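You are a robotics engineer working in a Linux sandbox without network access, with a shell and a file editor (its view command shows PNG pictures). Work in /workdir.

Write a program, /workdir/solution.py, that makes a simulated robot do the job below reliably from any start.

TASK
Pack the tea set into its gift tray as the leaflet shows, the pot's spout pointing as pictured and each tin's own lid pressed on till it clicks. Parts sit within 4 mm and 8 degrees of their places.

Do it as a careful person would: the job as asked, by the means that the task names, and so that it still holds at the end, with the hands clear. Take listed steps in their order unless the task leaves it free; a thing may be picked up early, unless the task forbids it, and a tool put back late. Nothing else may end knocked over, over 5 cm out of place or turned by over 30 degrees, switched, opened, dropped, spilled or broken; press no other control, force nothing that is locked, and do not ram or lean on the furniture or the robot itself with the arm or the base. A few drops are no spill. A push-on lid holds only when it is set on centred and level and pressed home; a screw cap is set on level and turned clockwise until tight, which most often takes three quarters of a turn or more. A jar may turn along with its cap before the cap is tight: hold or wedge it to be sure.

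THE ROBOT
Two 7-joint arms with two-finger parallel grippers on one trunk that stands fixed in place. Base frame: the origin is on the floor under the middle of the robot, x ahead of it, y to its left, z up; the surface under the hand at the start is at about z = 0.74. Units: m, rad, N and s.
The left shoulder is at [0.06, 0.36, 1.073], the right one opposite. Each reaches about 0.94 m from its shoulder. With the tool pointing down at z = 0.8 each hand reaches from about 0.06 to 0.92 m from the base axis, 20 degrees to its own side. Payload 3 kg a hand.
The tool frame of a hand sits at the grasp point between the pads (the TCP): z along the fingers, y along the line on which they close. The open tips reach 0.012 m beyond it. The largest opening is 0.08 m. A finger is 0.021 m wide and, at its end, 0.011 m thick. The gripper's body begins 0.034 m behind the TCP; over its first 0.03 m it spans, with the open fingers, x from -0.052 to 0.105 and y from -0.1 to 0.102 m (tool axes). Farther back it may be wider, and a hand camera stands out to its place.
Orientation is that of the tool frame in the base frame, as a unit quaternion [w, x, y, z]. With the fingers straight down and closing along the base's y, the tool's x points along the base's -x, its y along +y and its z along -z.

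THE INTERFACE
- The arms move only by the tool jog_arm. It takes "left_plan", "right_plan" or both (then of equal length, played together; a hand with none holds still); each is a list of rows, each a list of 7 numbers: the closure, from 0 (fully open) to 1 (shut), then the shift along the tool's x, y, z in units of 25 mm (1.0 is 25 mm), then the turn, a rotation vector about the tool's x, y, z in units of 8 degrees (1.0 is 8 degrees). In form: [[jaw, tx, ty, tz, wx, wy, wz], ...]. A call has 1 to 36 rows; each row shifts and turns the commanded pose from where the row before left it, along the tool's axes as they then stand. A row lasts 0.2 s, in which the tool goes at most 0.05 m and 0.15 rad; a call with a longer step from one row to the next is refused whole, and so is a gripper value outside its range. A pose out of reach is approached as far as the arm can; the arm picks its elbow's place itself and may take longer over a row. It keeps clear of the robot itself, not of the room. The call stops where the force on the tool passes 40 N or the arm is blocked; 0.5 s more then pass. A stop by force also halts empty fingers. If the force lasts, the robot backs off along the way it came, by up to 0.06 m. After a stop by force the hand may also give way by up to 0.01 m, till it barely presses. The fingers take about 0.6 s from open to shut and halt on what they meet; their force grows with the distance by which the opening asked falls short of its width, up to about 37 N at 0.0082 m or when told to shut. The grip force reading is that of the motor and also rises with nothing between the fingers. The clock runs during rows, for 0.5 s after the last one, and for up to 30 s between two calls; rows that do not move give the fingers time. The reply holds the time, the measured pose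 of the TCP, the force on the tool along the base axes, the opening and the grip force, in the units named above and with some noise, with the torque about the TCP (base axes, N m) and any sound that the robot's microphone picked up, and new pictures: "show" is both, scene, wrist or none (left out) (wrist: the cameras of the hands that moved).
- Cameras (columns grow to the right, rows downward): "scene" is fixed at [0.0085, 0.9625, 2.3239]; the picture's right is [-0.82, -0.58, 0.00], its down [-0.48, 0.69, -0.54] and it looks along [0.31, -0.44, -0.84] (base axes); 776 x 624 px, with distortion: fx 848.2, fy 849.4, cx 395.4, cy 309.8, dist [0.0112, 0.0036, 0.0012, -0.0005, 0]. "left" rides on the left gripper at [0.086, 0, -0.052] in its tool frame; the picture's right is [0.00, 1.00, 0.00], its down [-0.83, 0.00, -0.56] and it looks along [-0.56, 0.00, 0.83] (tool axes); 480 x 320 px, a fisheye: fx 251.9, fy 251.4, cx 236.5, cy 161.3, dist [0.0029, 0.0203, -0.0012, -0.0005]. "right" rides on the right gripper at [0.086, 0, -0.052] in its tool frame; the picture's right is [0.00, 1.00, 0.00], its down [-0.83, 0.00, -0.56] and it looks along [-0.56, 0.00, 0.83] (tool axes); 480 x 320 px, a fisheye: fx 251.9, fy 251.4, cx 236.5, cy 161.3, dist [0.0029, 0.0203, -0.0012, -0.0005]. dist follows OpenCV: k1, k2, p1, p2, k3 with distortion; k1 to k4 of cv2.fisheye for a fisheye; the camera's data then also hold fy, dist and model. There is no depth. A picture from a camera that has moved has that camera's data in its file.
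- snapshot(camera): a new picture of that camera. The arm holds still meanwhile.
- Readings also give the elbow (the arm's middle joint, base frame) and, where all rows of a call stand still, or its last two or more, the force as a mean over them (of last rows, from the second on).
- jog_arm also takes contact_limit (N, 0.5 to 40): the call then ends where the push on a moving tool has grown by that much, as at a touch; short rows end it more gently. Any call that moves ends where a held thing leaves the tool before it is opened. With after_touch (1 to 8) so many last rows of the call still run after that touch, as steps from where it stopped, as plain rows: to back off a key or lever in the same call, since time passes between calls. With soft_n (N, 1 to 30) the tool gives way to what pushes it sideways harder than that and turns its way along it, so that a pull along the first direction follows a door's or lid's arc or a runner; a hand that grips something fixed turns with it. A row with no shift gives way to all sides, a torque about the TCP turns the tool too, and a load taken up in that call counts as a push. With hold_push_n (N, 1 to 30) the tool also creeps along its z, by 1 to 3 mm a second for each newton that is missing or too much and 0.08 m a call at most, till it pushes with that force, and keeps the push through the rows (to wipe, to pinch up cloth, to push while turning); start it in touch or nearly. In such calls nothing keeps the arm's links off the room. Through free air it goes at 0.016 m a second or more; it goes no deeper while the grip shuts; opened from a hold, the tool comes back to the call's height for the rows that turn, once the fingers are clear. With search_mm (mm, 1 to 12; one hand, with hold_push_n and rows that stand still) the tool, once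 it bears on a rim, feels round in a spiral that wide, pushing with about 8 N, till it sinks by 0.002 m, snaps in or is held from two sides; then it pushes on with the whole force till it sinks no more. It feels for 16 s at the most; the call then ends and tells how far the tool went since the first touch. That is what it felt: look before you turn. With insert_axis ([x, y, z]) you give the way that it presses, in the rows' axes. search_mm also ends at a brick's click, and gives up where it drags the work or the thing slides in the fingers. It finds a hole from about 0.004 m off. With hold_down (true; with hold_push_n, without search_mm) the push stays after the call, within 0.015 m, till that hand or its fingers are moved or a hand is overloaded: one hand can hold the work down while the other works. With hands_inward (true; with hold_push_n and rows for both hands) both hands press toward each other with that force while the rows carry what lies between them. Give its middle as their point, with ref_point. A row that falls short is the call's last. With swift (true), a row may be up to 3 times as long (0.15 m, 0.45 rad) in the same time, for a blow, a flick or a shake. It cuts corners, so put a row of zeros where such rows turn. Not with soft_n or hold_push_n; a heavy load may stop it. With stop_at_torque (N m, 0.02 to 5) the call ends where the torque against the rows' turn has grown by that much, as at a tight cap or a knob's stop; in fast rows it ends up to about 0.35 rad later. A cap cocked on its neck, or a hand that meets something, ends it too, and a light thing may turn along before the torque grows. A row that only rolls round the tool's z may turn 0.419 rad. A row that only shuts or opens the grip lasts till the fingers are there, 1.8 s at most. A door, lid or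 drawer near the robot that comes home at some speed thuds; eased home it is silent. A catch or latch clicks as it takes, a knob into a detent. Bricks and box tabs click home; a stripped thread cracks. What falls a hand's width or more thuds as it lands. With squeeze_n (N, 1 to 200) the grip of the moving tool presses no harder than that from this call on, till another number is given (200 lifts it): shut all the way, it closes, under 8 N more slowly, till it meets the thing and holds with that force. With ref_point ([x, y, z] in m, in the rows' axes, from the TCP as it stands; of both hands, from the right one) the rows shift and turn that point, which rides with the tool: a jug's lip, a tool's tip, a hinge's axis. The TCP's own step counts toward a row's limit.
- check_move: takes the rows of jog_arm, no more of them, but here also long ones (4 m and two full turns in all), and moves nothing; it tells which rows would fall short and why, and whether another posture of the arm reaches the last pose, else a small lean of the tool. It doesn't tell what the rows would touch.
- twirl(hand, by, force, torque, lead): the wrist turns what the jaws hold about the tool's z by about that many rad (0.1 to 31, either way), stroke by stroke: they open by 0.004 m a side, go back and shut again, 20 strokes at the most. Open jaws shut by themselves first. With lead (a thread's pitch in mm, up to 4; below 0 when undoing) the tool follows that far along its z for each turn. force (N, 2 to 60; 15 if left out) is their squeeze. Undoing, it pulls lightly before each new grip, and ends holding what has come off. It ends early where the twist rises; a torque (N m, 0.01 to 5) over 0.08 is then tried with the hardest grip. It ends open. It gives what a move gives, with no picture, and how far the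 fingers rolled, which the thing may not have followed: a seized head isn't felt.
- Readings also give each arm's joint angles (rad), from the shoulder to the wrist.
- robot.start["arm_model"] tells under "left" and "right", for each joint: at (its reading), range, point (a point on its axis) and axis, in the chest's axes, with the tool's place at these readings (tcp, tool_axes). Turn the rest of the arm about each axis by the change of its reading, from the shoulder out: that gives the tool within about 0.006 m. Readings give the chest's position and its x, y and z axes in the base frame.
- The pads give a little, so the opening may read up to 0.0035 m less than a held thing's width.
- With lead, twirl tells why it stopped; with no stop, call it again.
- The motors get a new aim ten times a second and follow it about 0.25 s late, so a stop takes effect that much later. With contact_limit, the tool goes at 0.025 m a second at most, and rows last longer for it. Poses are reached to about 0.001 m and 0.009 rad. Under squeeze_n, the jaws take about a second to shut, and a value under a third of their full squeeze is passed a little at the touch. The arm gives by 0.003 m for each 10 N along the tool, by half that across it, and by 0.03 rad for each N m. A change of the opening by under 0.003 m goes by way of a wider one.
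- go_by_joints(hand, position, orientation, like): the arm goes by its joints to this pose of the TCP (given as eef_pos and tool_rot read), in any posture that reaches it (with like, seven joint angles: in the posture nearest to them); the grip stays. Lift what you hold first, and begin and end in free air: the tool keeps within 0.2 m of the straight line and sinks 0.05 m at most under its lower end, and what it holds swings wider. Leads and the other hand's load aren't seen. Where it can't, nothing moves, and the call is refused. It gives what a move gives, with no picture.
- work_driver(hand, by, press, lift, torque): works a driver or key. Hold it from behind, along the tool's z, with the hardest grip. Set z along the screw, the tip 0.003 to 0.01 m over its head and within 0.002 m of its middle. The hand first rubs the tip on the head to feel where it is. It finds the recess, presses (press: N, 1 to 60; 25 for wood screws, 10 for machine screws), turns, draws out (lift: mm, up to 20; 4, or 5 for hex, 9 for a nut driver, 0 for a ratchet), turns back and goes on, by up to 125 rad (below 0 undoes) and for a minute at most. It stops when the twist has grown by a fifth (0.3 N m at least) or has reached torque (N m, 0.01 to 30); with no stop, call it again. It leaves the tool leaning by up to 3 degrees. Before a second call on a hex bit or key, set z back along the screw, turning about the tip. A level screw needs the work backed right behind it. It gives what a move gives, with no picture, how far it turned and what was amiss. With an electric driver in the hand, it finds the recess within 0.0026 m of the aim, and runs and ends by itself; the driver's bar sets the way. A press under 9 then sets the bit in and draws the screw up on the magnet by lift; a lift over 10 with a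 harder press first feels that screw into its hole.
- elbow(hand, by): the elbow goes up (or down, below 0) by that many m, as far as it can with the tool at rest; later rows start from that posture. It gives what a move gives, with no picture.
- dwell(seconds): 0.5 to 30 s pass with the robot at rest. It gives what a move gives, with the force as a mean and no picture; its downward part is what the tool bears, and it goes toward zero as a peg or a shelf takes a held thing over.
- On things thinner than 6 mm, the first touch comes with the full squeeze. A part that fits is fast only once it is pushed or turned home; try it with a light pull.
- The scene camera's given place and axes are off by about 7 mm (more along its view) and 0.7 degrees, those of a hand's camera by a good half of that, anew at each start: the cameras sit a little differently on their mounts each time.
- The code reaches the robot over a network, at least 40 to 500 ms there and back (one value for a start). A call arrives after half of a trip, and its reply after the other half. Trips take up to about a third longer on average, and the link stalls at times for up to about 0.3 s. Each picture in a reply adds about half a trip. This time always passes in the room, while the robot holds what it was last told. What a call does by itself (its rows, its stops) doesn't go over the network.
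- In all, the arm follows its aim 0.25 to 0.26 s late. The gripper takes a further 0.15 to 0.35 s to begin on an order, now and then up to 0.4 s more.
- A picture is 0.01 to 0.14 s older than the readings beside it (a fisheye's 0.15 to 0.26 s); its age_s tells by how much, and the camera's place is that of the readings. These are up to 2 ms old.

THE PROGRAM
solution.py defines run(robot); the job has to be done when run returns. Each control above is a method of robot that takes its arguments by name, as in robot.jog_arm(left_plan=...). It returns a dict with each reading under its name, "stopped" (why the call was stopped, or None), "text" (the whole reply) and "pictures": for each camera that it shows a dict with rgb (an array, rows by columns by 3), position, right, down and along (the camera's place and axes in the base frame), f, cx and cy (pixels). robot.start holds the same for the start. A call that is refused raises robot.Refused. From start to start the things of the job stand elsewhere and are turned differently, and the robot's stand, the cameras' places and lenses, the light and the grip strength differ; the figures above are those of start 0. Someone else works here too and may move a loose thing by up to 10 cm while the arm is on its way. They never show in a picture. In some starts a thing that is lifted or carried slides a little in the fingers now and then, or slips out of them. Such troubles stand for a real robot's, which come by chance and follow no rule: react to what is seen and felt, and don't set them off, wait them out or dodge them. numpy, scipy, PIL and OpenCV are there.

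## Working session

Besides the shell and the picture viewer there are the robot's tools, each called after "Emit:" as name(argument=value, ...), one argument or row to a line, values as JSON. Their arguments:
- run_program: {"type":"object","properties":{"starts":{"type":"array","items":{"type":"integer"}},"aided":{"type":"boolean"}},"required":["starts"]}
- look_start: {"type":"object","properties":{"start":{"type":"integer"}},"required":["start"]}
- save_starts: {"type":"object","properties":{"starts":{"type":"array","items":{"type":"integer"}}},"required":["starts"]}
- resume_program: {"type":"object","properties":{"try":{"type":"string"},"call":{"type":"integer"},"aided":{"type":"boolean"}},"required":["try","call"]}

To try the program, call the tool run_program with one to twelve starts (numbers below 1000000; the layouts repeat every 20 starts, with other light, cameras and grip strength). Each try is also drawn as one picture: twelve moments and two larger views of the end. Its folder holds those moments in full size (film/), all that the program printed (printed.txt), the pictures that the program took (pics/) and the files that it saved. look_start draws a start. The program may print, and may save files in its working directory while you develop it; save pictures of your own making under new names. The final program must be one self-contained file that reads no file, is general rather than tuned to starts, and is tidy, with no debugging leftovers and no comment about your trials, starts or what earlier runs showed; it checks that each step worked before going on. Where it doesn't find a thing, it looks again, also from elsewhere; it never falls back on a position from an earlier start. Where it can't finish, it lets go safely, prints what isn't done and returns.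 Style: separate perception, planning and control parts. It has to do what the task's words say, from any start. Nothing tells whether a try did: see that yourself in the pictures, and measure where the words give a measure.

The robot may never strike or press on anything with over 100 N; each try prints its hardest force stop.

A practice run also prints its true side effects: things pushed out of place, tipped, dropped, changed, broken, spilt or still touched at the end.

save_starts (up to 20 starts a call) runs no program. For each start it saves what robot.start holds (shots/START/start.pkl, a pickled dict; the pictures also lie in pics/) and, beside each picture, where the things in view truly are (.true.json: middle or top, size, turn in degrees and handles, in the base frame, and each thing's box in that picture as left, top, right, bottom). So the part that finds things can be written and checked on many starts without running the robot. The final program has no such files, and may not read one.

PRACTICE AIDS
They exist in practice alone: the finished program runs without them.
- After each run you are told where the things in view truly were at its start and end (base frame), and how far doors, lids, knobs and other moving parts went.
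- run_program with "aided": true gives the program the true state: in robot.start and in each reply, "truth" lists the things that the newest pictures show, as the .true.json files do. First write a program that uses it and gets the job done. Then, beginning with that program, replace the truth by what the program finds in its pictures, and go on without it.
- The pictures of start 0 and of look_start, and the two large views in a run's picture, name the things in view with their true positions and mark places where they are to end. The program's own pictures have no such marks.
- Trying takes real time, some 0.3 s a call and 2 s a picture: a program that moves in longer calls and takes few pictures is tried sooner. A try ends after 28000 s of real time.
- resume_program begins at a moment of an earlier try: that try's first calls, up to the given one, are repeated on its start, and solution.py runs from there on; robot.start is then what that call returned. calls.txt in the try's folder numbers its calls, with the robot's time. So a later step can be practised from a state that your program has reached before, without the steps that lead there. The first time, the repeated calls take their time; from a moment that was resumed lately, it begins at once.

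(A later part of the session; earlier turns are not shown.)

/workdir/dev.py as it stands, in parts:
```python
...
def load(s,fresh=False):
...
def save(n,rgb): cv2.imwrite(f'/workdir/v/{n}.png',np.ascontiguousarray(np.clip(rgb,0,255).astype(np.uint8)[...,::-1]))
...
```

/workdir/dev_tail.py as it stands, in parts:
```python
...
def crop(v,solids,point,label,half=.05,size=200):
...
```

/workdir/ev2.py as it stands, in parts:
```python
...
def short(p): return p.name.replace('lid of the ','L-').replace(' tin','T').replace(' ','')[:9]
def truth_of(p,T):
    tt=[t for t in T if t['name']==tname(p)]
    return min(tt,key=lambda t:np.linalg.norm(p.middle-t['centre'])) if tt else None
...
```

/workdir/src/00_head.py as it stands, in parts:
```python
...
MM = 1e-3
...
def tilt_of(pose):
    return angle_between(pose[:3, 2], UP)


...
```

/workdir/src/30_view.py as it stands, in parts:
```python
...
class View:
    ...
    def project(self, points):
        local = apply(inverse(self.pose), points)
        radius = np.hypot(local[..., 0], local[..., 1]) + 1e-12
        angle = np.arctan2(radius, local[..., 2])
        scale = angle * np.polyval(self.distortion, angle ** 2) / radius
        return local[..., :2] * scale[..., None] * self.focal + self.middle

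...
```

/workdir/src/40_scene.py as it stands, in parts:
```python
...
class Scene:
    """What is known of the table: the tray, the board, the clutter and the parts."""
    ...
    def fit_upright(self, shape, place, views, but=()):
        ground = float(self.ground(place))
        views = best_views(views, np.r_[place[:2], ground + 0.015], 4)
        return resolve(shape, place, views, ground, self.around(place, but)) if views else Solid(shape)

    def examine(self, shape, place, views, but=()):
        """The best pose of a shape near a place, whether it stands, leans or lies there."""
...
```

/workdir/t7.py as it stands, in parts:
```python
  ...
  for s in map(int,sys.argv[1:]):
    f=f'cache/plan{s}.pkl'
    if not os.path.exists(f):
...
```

```bash
cd /workdir; cut -c1-260 runs/009_start5/dev.txt | head -135; python -c "
import pickle; L=pickle.load(open('runs/009_start5/log.pkl','rb'))
for e in L['events']:
    if e['kind']=='push': print(e['text']); print(list(e['keys']))"
```

```text
 174    examine blackT v22 [0.67 0.49] 0.24 tilt 135 err(23.4,335.6,-18.5) tilt 135/0 yaw -23
 177    examine tortoise v22 [0.66 0.5 ] 0.64 tilt 0 err(0.8,-0.6,0.1) tilt 0/0 yaw -0
 178    examine cup3(blu v22 [0.7 0.5] 0.20 tilt 50 err(-25.1,-93.0,-1.0) tilt 50/0
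 193    examine redT v24 [0.37 0.53] 0.14 tilt 44 err(-263.8,536.5,3.4) tilt 44/0 yaw -60
 194    examine greenT v24 [0.37 0.53] 0.14 tilt 44 err(-227.8,623.5,3.4) tilt 44/0 yaw 69
 196    examine blackT v24 [0.37 0.52] 0.28 tilt 34 err(-277.5,367.3,4.0) tilt 34/0 yaw -3
 196    examine cup2(whi v24 [0.37 0.53] 0.77 tilt 0 err(-0.4,-0.5,3.4) tilt 0/0
 220    examine redT v26 [0.65 0.17] 0.20 tilt 82 err(16.9,161.0,7.9) tilt 82/0 yaw 45
 221    examine greenT v26 [0.65 0.17] 0.13 tilt 0 err(47.7,248.0,0.1) tilt 0/0 yaw 61
 222    examine blackT v26 [0.64 0.16] 0.70 tilt 0 err(-0.4,-0.3,0.2) tilt 0/0 yaw -0
 222    examine cup2(whi v26 [0.64 0.16] 0.24 tilt 47 err(283.9,-367.8,4.7) tilt 47/0
 238    examine redT v28 [ 0.63 -0.  ] 0.68 tilt 0 err(0.2,-0.2,-0.6) tilt 0/0 yaw -9
 239    examine greenT v28 [0.64 0.01] 0.15 tilt 0 err(35.7,86.7,-0.1) tilt 0/0 yaw 78
 239    examine tortoise v28 [0.63 0.  ] 0.00  
 240    examine cup2(whi v28 [0.64 0.01] 0.24 tilt 121 err(264.3,-530.4,10.8) tilt 121/0
 253    examine cup3(blu v30 [0.72 0.58] 0.60 tilt 0 err(-0.2,0.2,1.6) tilt 0/0
 269    examine greenT v32 [ 0.6  -0.09] 0.70 tilt 0 err(-0.2,-0.4,0.2) tilt 0/0 yaw 1
 270    examine cup2(whi v32 [ 0.6  -0.08] 0.24 tilt 23 err(229.3,-619.2,4.4) tilt 23/0
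 286    examine cup2(whi v34 [0.35 0.62] 0.73 tilt 0 err(-0.4,-0.6,3.7) tilt 0/0
 305    examine cup3(blu v36 [ 0.36 -0.31] 0.33 tilt 44 err(-128.5,-934.0,-19.5) tilt 44/0
 309 survey [0.4457 0.2561 0.7706] 38 views; pot 0.83 L-pot 0.75 jug 0.77 redT 0.68 greenT 0.70 blackT 0.70 L-redT 0.89 L-greenT 0.92 L-blackT 0.66 scoop 0.77 tortoise 0.64 cup1(gre 0.75 cup2(whi 0.77 cup3(blu 0.83 cup4(blu 0.60 cup5(whi 0.73 cup6(gre 0.70
 309 == advance pot
 324    review pot v38 0.75 moved (0.1,0.5,2.6) tilt 0 err(0.6,0.1,-0.8) tilt 0/0 yaw 1
 325    move pot left final from [ 0.33 -0.1 ] pitch -0>0 head 123>-70 w 54.5 gaps (7.0,7.0)
 334    refit pot v40 0.76 moved (-0.2,0.2,-0.4) tilt 0 err(0.4,0.3,-1.2) tilt 0/0 yaw 1
 337    feel touched False miss (-0.3,1.1,-1.0) F [0.4, -0.2, -0.3]
 339    grip w 55.3 f 13.1
 356    held pot v41 0.75 moved (0.2,-0.1,-0.4) tilt 0 err(0.4,-0.2,-0.5) tilt 0/0 yaw 0
 356    track v41 True (1.2,0.6,-0.6) yaw -90.1
 365    feel touched True miss (0.4,-1.6,3.3) F [0.3, -0.2, 0.3]
 372    track v42 True (-0.5,-0.2,-0.3) yaw -90.1
 372    refit pot v42 0.70 moved (-0.6,0.6,0.7) tilt 1 err(1.2,0.2,-0.8) tilt 1/0 yaw 0
 372    seated pot True (0.5,0.1,-0.7) tilt 0.6 yaw 0.6
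 372 == advance L-pot
 386    review L-pot v43 0.77 moved (-0.0,0.6,2.4) tilt 0 err(0.5,0.4,1.6) tilt 0/0
 387    move L-pot left final from [ 0.49 -0.15] pitch -0>0 head -120>-120 w 10.9 gaps (7.0,7.0)
 393    refit L-pot v45 0.84 moved (0.2,-0.0,-0.8) tilt 0 err(0.7,0.4,0.8) tilt 0/0
 395    feel touched False miss (0.2,0.3,-0.5) F [-0.1, 0.3, -0.1]
 397    grip w 11.1 f 13.2
 405    held L-pot v46 0.52 moved (0.5,0.1,-0.1) tilt 0 err(0.9,1.0,-0.3) tilt 0/1
 405    track v46 True (-0.4,-0.2,-0.0) yaw -90.2
 405    refit pot v46 0.81 moved (0.6,-0.1,0.1) tilt 1 err(1.5,-0.2,-0.8) tilt 1/0 yaw 1
 410    feel touched True miss (0.8,1.1,6.0) F [0.3, -0.2, -0.1]
 415    track v47 True (-0.1,0.1,0.1) yaw -90.1
 415    refit L-pot v47 0.56 moved (-0.7,-1.0,-0.4) tilt 1 err(0.6,-0.2,0.0) tilt 1/0
 415    seated L-pot True (-0.1,0.3,0.5) tilt 0.9 yaw -0.2
 415 == advance jug
 425    review jug v48 0.76 moved (-0.7,0.5,0.1) tilt 0 err(0.8,0.6,-0.1) tilt 0/0 yaw -1
 427    move jug left final from [0.61 0.64] pitch 0>0 head -159>90 w 45.2 gaps (7.0,7.0)
 428    SETBACK OutOfReach the left hand has no way to [0.61 0.64 0.82]
 430 == advance jug
 440    review jug v50 0.78 moved (-0.0,0.0,-0.0) tilt 0 err(0.7,0.7,-0.2) tilt 0/0 yaw 0
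 441    move jug left final from [0.61 0.64] pitch -0>0 head 12>-100 w 45.2 gaps (7.0,7.0)
 445    refit jug v52 0.80 moved (0.4,0.1,-0.4) tilt 0 err(1.1,0.7,-0.6) tilt 0/0 yaw 1
 447    feel touched False miss (0.5,-1.6,0.4) F [0.1, -0.1, -0.9]
 450    grip w 45.6 f 13.4
 463    held jug v53 0.46 moved (0.4,0.8,-0.0) tilt 1 err(0.8,-0.3,-0.6) tilt 1/1 yaw 1
 463    track v53 True (0.5,-1.3,-0.4) yaw -90.1
 470    feel touched True miss (-0.6,0.5,4.0) F [-0.2, 0.3, -0.4]
 476    track v54 True (0.0,-0.1,0.1) yaw -90.1
 476    refit jug v54 0.43 moved (0.5,0.1,0.1) tilt 1 err(0.5,0.1,-0.6) tilt 1/0 yaw -1
 476    seated jug True (-0.8,0.0,-1.0) tilt 0.5 yaw -0.8
 476 == advance redT
 486    review redT v55 0.70 moved (1.0,0.5,0.5) tilt 0 err(1.2,0.2,-0.1) tilt 0/0 yaw 1
 488    move redT left final from [0.63 0.  ] pitch -0>0 head -103>-60 w 36.8 gaps (7.0,7.0)
 495    refit redT v57 0.71 moved (-0.2,-0.2,-0.1) tilt 0 err(1.0,0.0,-0.2) tilt 0/0 yaw 11
 498    feel touched False miss (0.4,0.1,-0.6) F [-0.1, -0.2, -1.0]
 501    grip w 37.1 f 13.3
 509    held redT v58 0.64 moved (0.2,0.2,-0.1) tilt 1 err(0.3,0.4,-0.3) tilt 1/0 yaw 10
 509    track v58 True (0.5,-0.7,-0.1) yaw -90.1
 514    feel touched True miss (-0.7,-1.2,15.4) F [0.5, 1.4, 0.3]
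 517    held redT v59 0.61 moved (0.0,0.1,0.0) tilt 0 err(0.3,1.0,-1.1) tilt 0/0 yaw 10
 517    track v59 True (-0.1,0.1,0.0) yaw -90.1
 522    feel touched True miss (0.4,0.7,4.5) F [0.2, 0.3, 0.2]
 527    track v60 True (0.1,0.0,0.1) yaw -90.1
 528    refit redT v60 0.41 moved (-0.1,0.8,0.8) tilt 1 err(0.3,1.2,0.8) tilt 1/0 yaw 10
 528    seated redT True (-1.5,-0.0,0.2) tilt 0.8 yaw -0.4
 528 == advance greenT
 538    review greenT v61 0.71 moved (-0.4,-0.8,0.2) tilt 0 err(1.3,0.2,0.2) tilt 0/0 yaw -1
 540    move greenT left final from [ 0.6  -0.09] pitch -0>0 head -84>-90 w 36.8 gaps (7.0,7.0)
 545    refit greenT v63 0.68 moved (-0.2,-0.2,-0.2) tilt 0 err(1.1,0.0,0.0) tilt 0/0 yaw -1
 547    feel touched False miss (-0.2,0.7,-0.6) F [0.1, -0.1, 0.4]
 548    grip w 37.2 f 12.8
 555    held greenT v64 0.57 moved (0.1,-0.7,-0.8) tilt 0 err(0.1,0.0,-0.6) tilt 0/1 yaw 2
 555    track v64 True (-0.2,-0.9,-0.2) yaw -90.1
 561    feel touched True miss (-0.1,0.3,4.4) F [0.2, -0.3, 0.6]
 566    track v65 True (-0.2,0.1,0.1) yaw -90.1
 566    refit greenT v65 0.58 moved (1.2,1.7,0.9) tilt 0 err(0.9,1.5,0.8) tilt 0/0 yaw -1
 566    seated greenT True (-1.9,1.3,0.2) tilt 0.3 yaw -2.7
 566 == advance blackT
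 578    review blackT v66 0.72 moved (1.3,0.5,-0.3) tilt 0 err(0.8,0.2,-0.1) tilt 0/0 yaw 1
 579    move blackT left final from [0.64 0.16] pitch -0>0 head -49>-70 w 36.7 gaps (7.0,7.0)
 584    refit blackT v68 0.80 moved (0.1,-0.1,-0.1) tilt 0 err(0.9,0.1,-0.2) tilt 0/0 yaw 2
 586    feel touched False miss (0.5,-1.0,-1.0) F [0.1, -0.8, -0.6]
 587    grip w 37.1 f 13.3
 592    held blackT v69 0.47 moved (0.2,-0.7,-0.2) tilt 0 err(0.8,-0.6,-1.1) tilt 0/0 yaw 3
 592    track v69 True (0.5,-0.8,0.0) yaw -90.1
 595    feel touched True miss (-0.3,-0.0,3.8) F [-0.3, 0.7, 0.8]
 600    track v70 True (-0.2,0.2,0.0) yaw -90.1
 600    refit blackT v70 0.35 moved (0.3,1.4,1.1) tilt 0 err(0.9,0.7,0.4) tilt 0/0 yaw 3
 600    seated blackT True (-1.1,0.0,-0.1) tilt 0.3 yaw 0.2
 600 == advance L-redT
 609    review L-redT v71 0.92 moved (-0.1,0.2,0.7) tilt 0 err(1.3,-0.2,-1.7) tilt 0/0
 610    move L-redT left final from [ 0.65 -0.15] pitch -0>0 head -60>-60 w 37.2 gaps (7.0,4.0)
 615    refit L-redT v73 0.94 moved (-0.2,0.2,0.3) tilt 0 err(1.1,-0.0,-1.4) tilt 0/0
 616    feel touched False miss (-0.2,0.5,-0.6) F [-0.7, 0.0, 0.0]
 617    grip w 36.9 f 27.9
 624    held L-redT v74 0.81 moved (-0.3,1.0,0.7) tilt 1 err(0.4,0.9,-0.7) tilt 1/0
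 624    track v74 True (-0.2,1.3,0.0) yaw -90.1
 625    refit redT v74 0.30 moved (-0.3,0.4,0.1) tilt 1 err(-0.2,1.4,0.8) tilt 1/0 yaw 9
 633    feel touched True miss (-0.2,0.0,5.2) F [-0.6, -0.1, 0.1]
 653    reply {'hold_push_n': 20, 'search_mm': 3} stopped in row 12 (left hand): it sank and bears again, or is held from two sides; the commanded pose is now the measured one [] F [-1.1, -1.0, 1.5] z 808.5 w 36.9
 653    SETBACK Bumped stopped in row 12 (left hand): it sank and bears again, or is held from two sides
 653 Traceback (most recent call last):
  File "solution.py", line 1852, in run
    self.advance(part)
    ~~~~~~~~~~~~^^^^^^
  File "solution.py", line 2037, in <lambda>
    old=getattr(cls,name); setattr(cls,name,lambda self,*a,**k:f(old,self,*a,**k))
                                                               ~^^^^^^^^^^^^^^^^^
  File "solution.py", line 2096, in _
    try: return old(self,part)
                ~~~^^^^^^^^^^^
  File "solution.py", line 1886, in advance
    self.deliver(move)
    ~~~~~~~~~~~~^^^^^^
  File "solution.py", line 1956, in deliver
    part.clicked = arm.push(self.LID_PUSH, search=3)
                   ~~~~~~~~^^^^^^^^^^^^^^^^^^^^^^^^^
  File "solution.py", line 1619, in push
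    self._play(self._still(12), hold_push_n=force, **({"search_mm": search} if search else {}))
    ~~~~~~~~~~^^^^^^^^^^^^^^^^^^^^^^^^^^^^^^^^^^^^^^^^^^^^^^^^^^^^^^^^^^^^^^^^^^^^^^^^^^^^^^^^^
  File "solution.py", line 2037, in <lambda>
    old=getattr(cls,name); setattr(cls,name,lambda self,*a,**k:f(old,self,*a,**k))
                                                               ~^^^^^^^^^^^^^^^^^
clock: 563.0
left_eef_pos: [0.5076, 0.2146, 0.8085]
left_tool_rot: [-0.013, 0.496, 0.868, -0.002]
left_force: [-1.1, -1.0, 1.5]
left_mean force: [-0.08, -1.16, 7.74]
left_torque: [-0.01, 0.01, -0.01]
left_grip_width: 0.0369
left_grasp_force: 27.5
left_joint angles: [-1.628, -0.737, 2.053, 2.377, 1.093, 0.74, -1.457]
left_elbow: [0.1481, 0.1221, 1.2812]
right_eef_pos: [0.3201, -0.6992, 1.1002]
right_tool_rot: [0.001, 0.257, 0.966, 0.0]
right_force: [0.7, -0.5, 0.4]
right_mean force: [0.0, -0.08, -0.07]
right_torque: [-0.01, 0.05, 0.04]
right_grip_width: 0.08
right_grasp_force: 0.0
right_joint angles: [-2.684, 1.012, 2.087, 2.33, -0.831, 1.508, 0.295]
right_elbow: [-0.1305, -0.5342, 1.2774]
left joints allow a turn about the tool's z of: [2.618, -3.665]
the left tool went since the first touch: [-0.0021, 0.0003, 0.0003]
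chest position: [0.0002, 0.0002, 1.0729]
chest axes: [[1.0, 0.0, -0.0001], [0.0, 1.0, 0.0], [0.0001, 0.0, 1.0]]
stopped in row 12 (left hand): it sank and bears again, or is held from two sides; the commanded pose is now the measured one
['stopped', 'clock', 'left_eef_pos', 'left_tool_rot', 'left_force', 'left_mean force', 'left_torque', 'left_grip_width', 'left_grasp_force', 'left_joint angles', 'left_elbow', 'right_eef_pos', 'right_tool_rot', 'right_force', 'right_mean force', 'right_torque', 'right_grip_width', 'right_grasp_force', 'right_joint angles', 'right_elbow', "left joints allow a turn about the tool's z of", 'the left tool went since the first touch', 'chest position', 'chest axes', 'stopped in row 12 (left hand)']
```

View /workdir/runs/009_start5/sheet0.png

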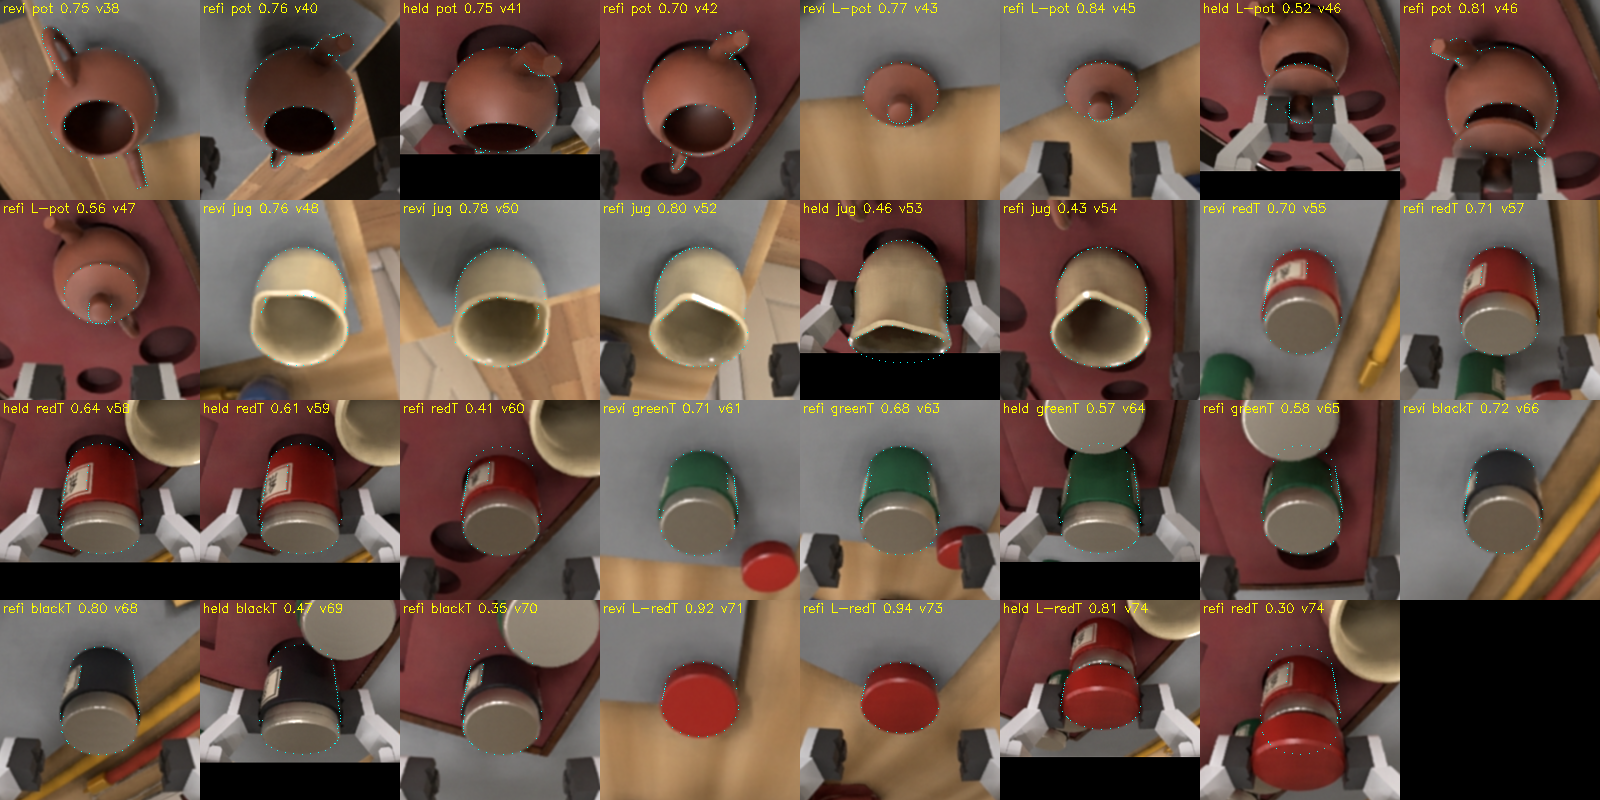

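```bash
cd /workdir; python -c "
import pickle; L=pickle.load(open('runs/009_start5/log.pkl','rb'))
for t in L['views'][-1]['truth']:
    if 'red' in t['name']: print(t)
"; tail -12 runs/009_start5/calls.txt; awk '{print $4}' runs/009_start5/calls.txt | sort | uniq -c
```

```text
{'name': 'small red tin', 'centre': [0.51, 0.213, 0.781], 'size': [0.038, 0.038, 0.045], 'yaw': 80.0, 'tilt': 0, 'foot_top_z': [0.759, 0.804]}
{'name': 'red tin lid', 'centre': [0.509, 0.213, 0.816], 'size': [0.038, 0.038, 0.014], 'yaw': 110.0, 'tilt': 0, 'foot_top_z': [0.809, 0.823]}
271 530.8 s check_move
272 533.9 s jog_arm
273 534.2 s snapshot
274 537.3 s jog_arm
275 539.0 s jog_arm
276 539.5 s check_move
277 545.0 s jog_arm
278 545.4 s snapshot
279 547.1 s jog_arm
280 548.2 s jog_arm
281 552.8 s jog_arm
282 563.0 s jog_arm
     78 check_move
    129 jog_arm
     75 snapshot
```

View /workdir/runs/009_start5/film.png

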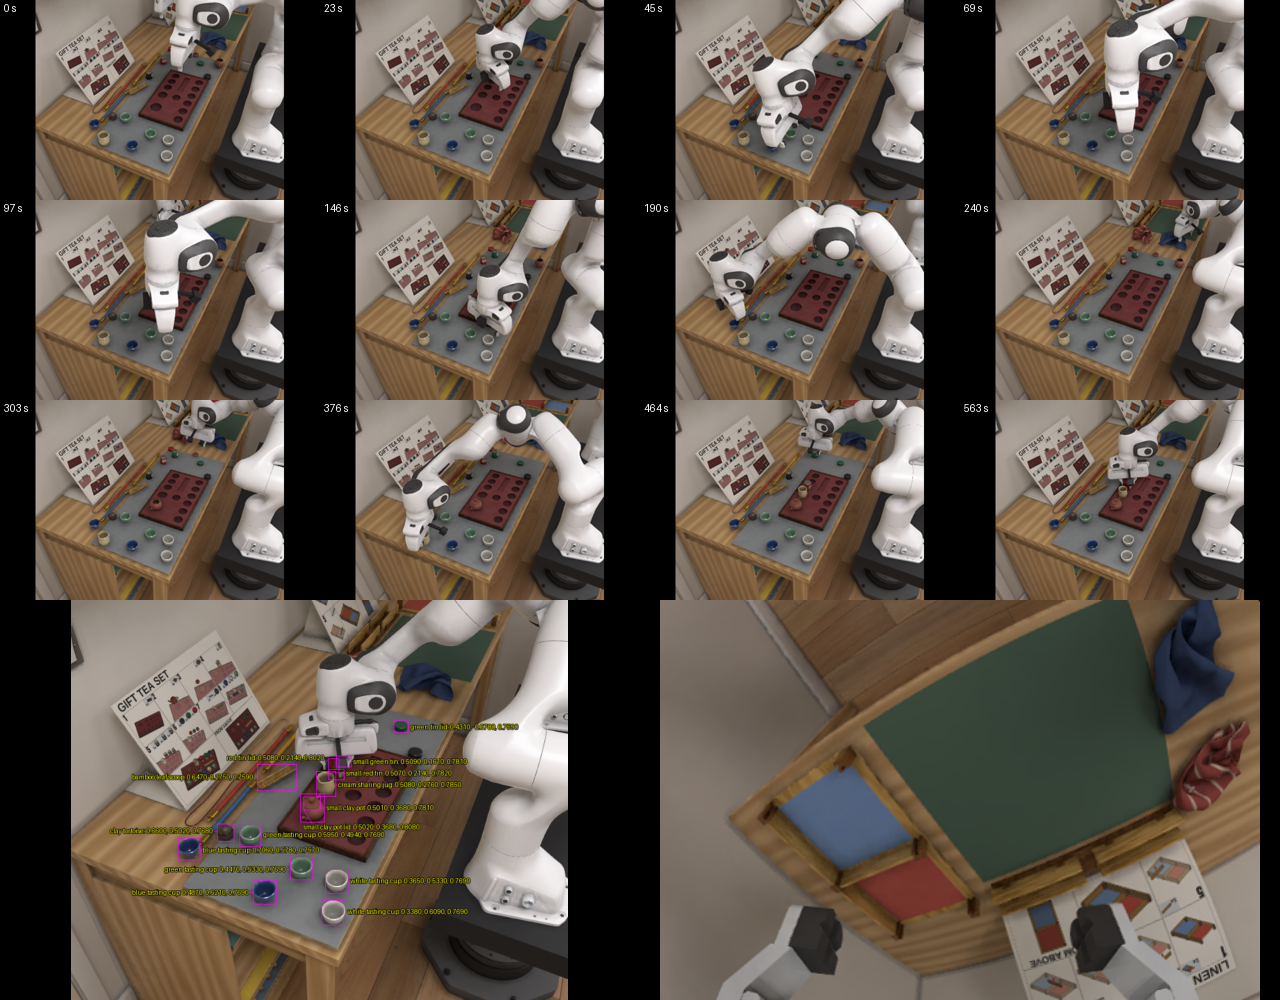

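```bash
cd /workdir; cat > solution.py <<'E'
def run(robot):
    base=set(robot.start)
    def show(tag,r):
        t=robot.snapshot(camera='left').get('truth') or []
        print(tag,r['left_eef_pos'],r['left_force'],r.get('left_mean force'),r['stopped'],{k:r[k] for k in r if k not in base and 'mean' not in k and 'allow' not in k},[(x['centre'],x['foot_top_z'],x['tilt']) for x in t if 'red' in x['name']])
    show('start',robot.start)
    for f in (6,12,20,28):
        r=robot.jog_arm(left_plan=[[1,0,0,0,0,0,0]]*8,hold_push_n=f); show(f,r)
    r=robot.jog_arm(left_plan=[[1,0,0,-0.2,0,0,0]]*4+[[1,0,0,0,0,0,0]]*2); show('up',r)
E
```

```text
(no output)
```

Emit:
resume_program(
  try="009_start5",
  call=281,
  aided=true,
)

```text
start 5: the program ran to its end; ended at 561 s after 11 calls; force stops 0; side effects: gs tin red is still touched; gs tin red lid is still touched; picture: runs/010_start5/film.png
truly, at the start (base frame, m): green tasting cup middle [0.447, 0.533, 0.769], turned -90.0 degrees; white tasting cup middle [0.338, 0.609, 0.769], turned 87.0 degrees; blue tasting cup middle [0.487, 0.621, 0.769], turned -23.0 degrees; blue tasting cup middle [0.706, 0.578, 0.757], turned 98.0 degrees; white tasting cup middle [0.365, 0.533, 0.769], turned -90.0 degrees; green tasting cup middle [0.595, 0.494, 0.769], turned -18.0 degrees; small clay pot middle [0.326, -0.102, 0.774], turned 102.0 degrees; small clay pot lid middle [0.486, -0.152, 0.764], turned 144.0 degrees; cream sharing jug middle [0.612, 0.64, 0.778], turned 22.0 degrees; small red tin middle [0.632, 0.0, 0.774], turned 46.0 degrees; small green tin middle [0.596, -0.087, 0.774], turned 97.0 degrees; small black tin middle [0.644, 0.161, 0.774], turned -70.0 degrees; bamboo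 leaf scoop middle [0.647, 0.275, 0.759], turned -112.0 degrees; clay tortoise middle [0.66, 0.502, 0.768], turned -176.0 degrees; red tin lid middle [0.647, -0.147, 0.759], turned 111.0 degrees; green tin lid middle [0.431, -0.078, 0.759], turned 81.0 degrees
truly, at the end (base frame, m): green tasting cup middle [0.447, 0.533, 0.769], turned -90.0 degrees; white tasting cup middle [0.338, 0.609, 0.769], turned 87.0 degrees; blue tasting cup middle [0.487, 0.621, 0.769], turned -23.0 degrees; blue tasting cup middle [0.706, 0.578, 0.757], turned 98.0 degrees; white tasting cup middle [0.365, 0.533, 0.769], turned -90.0 degrees; green tasting cup middle [0.595, 0.494, 0.769], turned -18.0 degrees; small clay pot middle [0.502, 0.369, 0.781], turned -90.0 degrees; small clay pot lid middle [0.503, 0.37, 0.808], turned 144.0 degrees; cream sharing jug middle [0.509, 0.278, 0.785], turned -91.0 degrees; small red tin middle [0.509, 0.214, 0.791], turned 81.0 degrees; small green tin middle [0.509, 0.162, 0.781], turned 88.0 degrees; small black tin middle [0.509, 0.109, 0.781], turned -92.0 degrees; bamboo leaf scoop middle [0.647, 0.275, 0.759], turned -112.0 degrees; clay tortoise middle [0.66, 0.502, 0.768], turned -176.0 degrees; red tin lid middle [0.51, 0.214, 0.811], turned 109.0 degrees; green tin lid middle [0.431, -0.078, 0.759], turned 81.0 degrees
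start [0.5103, 0.2136, 0.8076] [-0.8, -0.7, 1.4] None stopped in row 19 (left hand): the force on the tool changed by as much as was asked; the commanded pose now lies on the row's line, as far along as the tool got {} [([0.51, 0.214, 0.782], [0.759, 0.804], 0), ([0.51, 0.214, 0.803], [0.796, 0.81], 1)]
6 [0.5099, 0.2137, 0.8067] [0.9, 1.7, 6.0] [0.28, 0.36, 4.88] None {'heard': 'snap'} [([0.51, 0.214, 0.782], [0.759, 0.804], 1), ([0.51, 0.214, 0.802], [0.795, 0.809], 1)]
12 [0.5102, 0.2138, 0.8064] [-2.0, 0.9, 12.2] [-1.66, 0.74, 11.27] None {} [([0.51, 0.214, 0.781], [0.759, 0.804], 1), ([0.51, 0.214, 0.802], [0.795, 0.809], 1)]
20 [0.5104, 0.2138, 0.8063] [-2.1, -0.1, 22.2] [-1.36, -0.07, 19.49] None {} [([0.51, 0.214, 0.781], [0.759, 0.804], 0), ([0.51, 0.214, 0.802], [0.795, 0.809], 0)]
28 [0.5107, 0.2136, 0.8045] [-3.4, -0.5, 28.3] [-2.66, -0.06, 26.29] None {} [([0.511, 0.214, 0.781], [0.759, 0.804], 0), ([0.511, 0.214, 0.802], [0.795, 0.809], 0)]
up [0.5094, 0.2136, 0.8137] [0.8, 0.9, -0.7] [0.14, 0.12, -0.15] None {} [([0.509, 0.214, 0.791], [0.768, 0.813], 0), ([0.51, 0.214, 0.811], [0.804, 0.818], 0)]
```

```bash
cd /workdir; export OMP_NUM_THREADS=1 OPENBLAS_NUM_THREADS=1
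cat > t8.py <<'E'
from ev2 import *
# examine() on the close views of tilted parts
ims=[]
for s in map(int,sys.argv[1:]):
    V,cams,tray,q,T,d=load(s); tray,b,bh,c,l,P,start=pickle.load(open(f'cache/plan{s}.pkl','rb')); sc=Scene(tray); sc.board,sc.board_half=b,bh
    for p,a in zip(sc.parts,P): p.pose=a
    C=[v for v in V if v.tag=='close']
    for p in sc.parts:
        t=truth_of(p,T)
        if not t or t.get('tilt',0)<=7: continue
        c=np.array(t['centre']); W=[v for v in C if np.linalg.norm(v.project(c)-v.middle)<25][:2]
        if len(W)<2: continue
        t0=time.time(); f=sc.examine(p.shape,c+[.003,-.002,0],W,but=[p]); u=sc.fit_upright(p.shape,c,W,but=[p])
        o='%d %s %.2f(up %.2f) t%.0f/%d e%.1f'%(s,short(p),f.score,u.score,tilt_of(f.pose),t['tilt'],np.linalg.norm(f.middle-c)/MM)
        print(o,'%.1fs'%(time.time()-t0),'<<<' if abs(tilt_of(f.pose)-t['tilt'])>4 else '',flush=True)
        for v in W: im=crop(v,[f],c,.04,160); cv2.putText(im,o[:22],(2,10),0,.38,(255,255,0),1); ims.append(im)
ims+=[ims[0]*0]*(-len(ims)%10); save('t8_'+sys.argv[1],np.vstack([np.hstack(ims[i:i+10]) for i in range(0,len(ims),10)]))
E
(python t8.py 0 1 2 3 6 9 10 11 12 > /tmp/a.txt 2>&1 & python t8.py 13 14 15 16 17 18 19 > /tmp/b.txt 2>&1; wait); cat /tmp/a.txt /tmp/b.txt
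```

```text
2 blackT 0.51(up 0.23) t86/90 e1.5 3.2s 
2 L-redT 0.75(up 0.75) t0/38 e2.7 0.4s <<<
3 pot 0.48(up 0.34) t148/52 e1.3 5.0s <<<
6 L-redT 0.82(up 0.78) t14/29 e0.9 0.5s <<<
9 greenT 0.62(up 0.22) t94/90 e3.4 3.3s <<<
10 redT 0.65(up 0.36) t20/21 e0.7 3.1s 
10 blackT 0.47(up 0.22) t86/90 e2.2 3.2s 
10 L-redT 0.78(up 0.73) t15/30 e1.0 0.4s <<<
11 L-redT 0.90(up 0.68) t23/24 e2.0 0.4s 
11 L-greenT 0.84(up 0.77) t17/29 e2.9 0.4s <<<
11 tortoise 0.64(up 0.37) t21/25 e2.1 4.3s 
12 blackT 0.60(up 0.24) t90/90 e2.0 3.5s 
13 L-pot 0.89(up 0.68) t9/8 e1.2 0.5s 
13 greenT 0.56(up 0.20) t91/90 e1.3 3.0s 
13 L-greenT 0.81(up 0.78) t11/29 e1.2 0.4s <<<
14 L-pot 0.84(up 0.43) t33/35 e0.8 0.4s 
14 L-greenT 0.77(up 0.72) t14/27 e2.2 0.5s <<<
14 cup5(whit 0.73(up 0.47) t65/65 e3.4 1.1s 
16 pot 0.76(up 0.34) t26/26 e2.4 0.9s 
16 greenT 0.67(up 0.25) t91/90 e3.5 3.3s 
17 L-pot 0.89(up 0.61) t12/12 e2.4 0.5s 
17 redT 0.50(up 0.14) t89/90 e1.0 2.4s 
18 tortoise 0.70(up 0.52) t26/26 e0.6 4.5s 
19 redT 0.58(up 0.00) t90/90 e2.5 2.5s 
19 greenT 0.52(up 0.00) t91/90 e1.6 2.4s 
```

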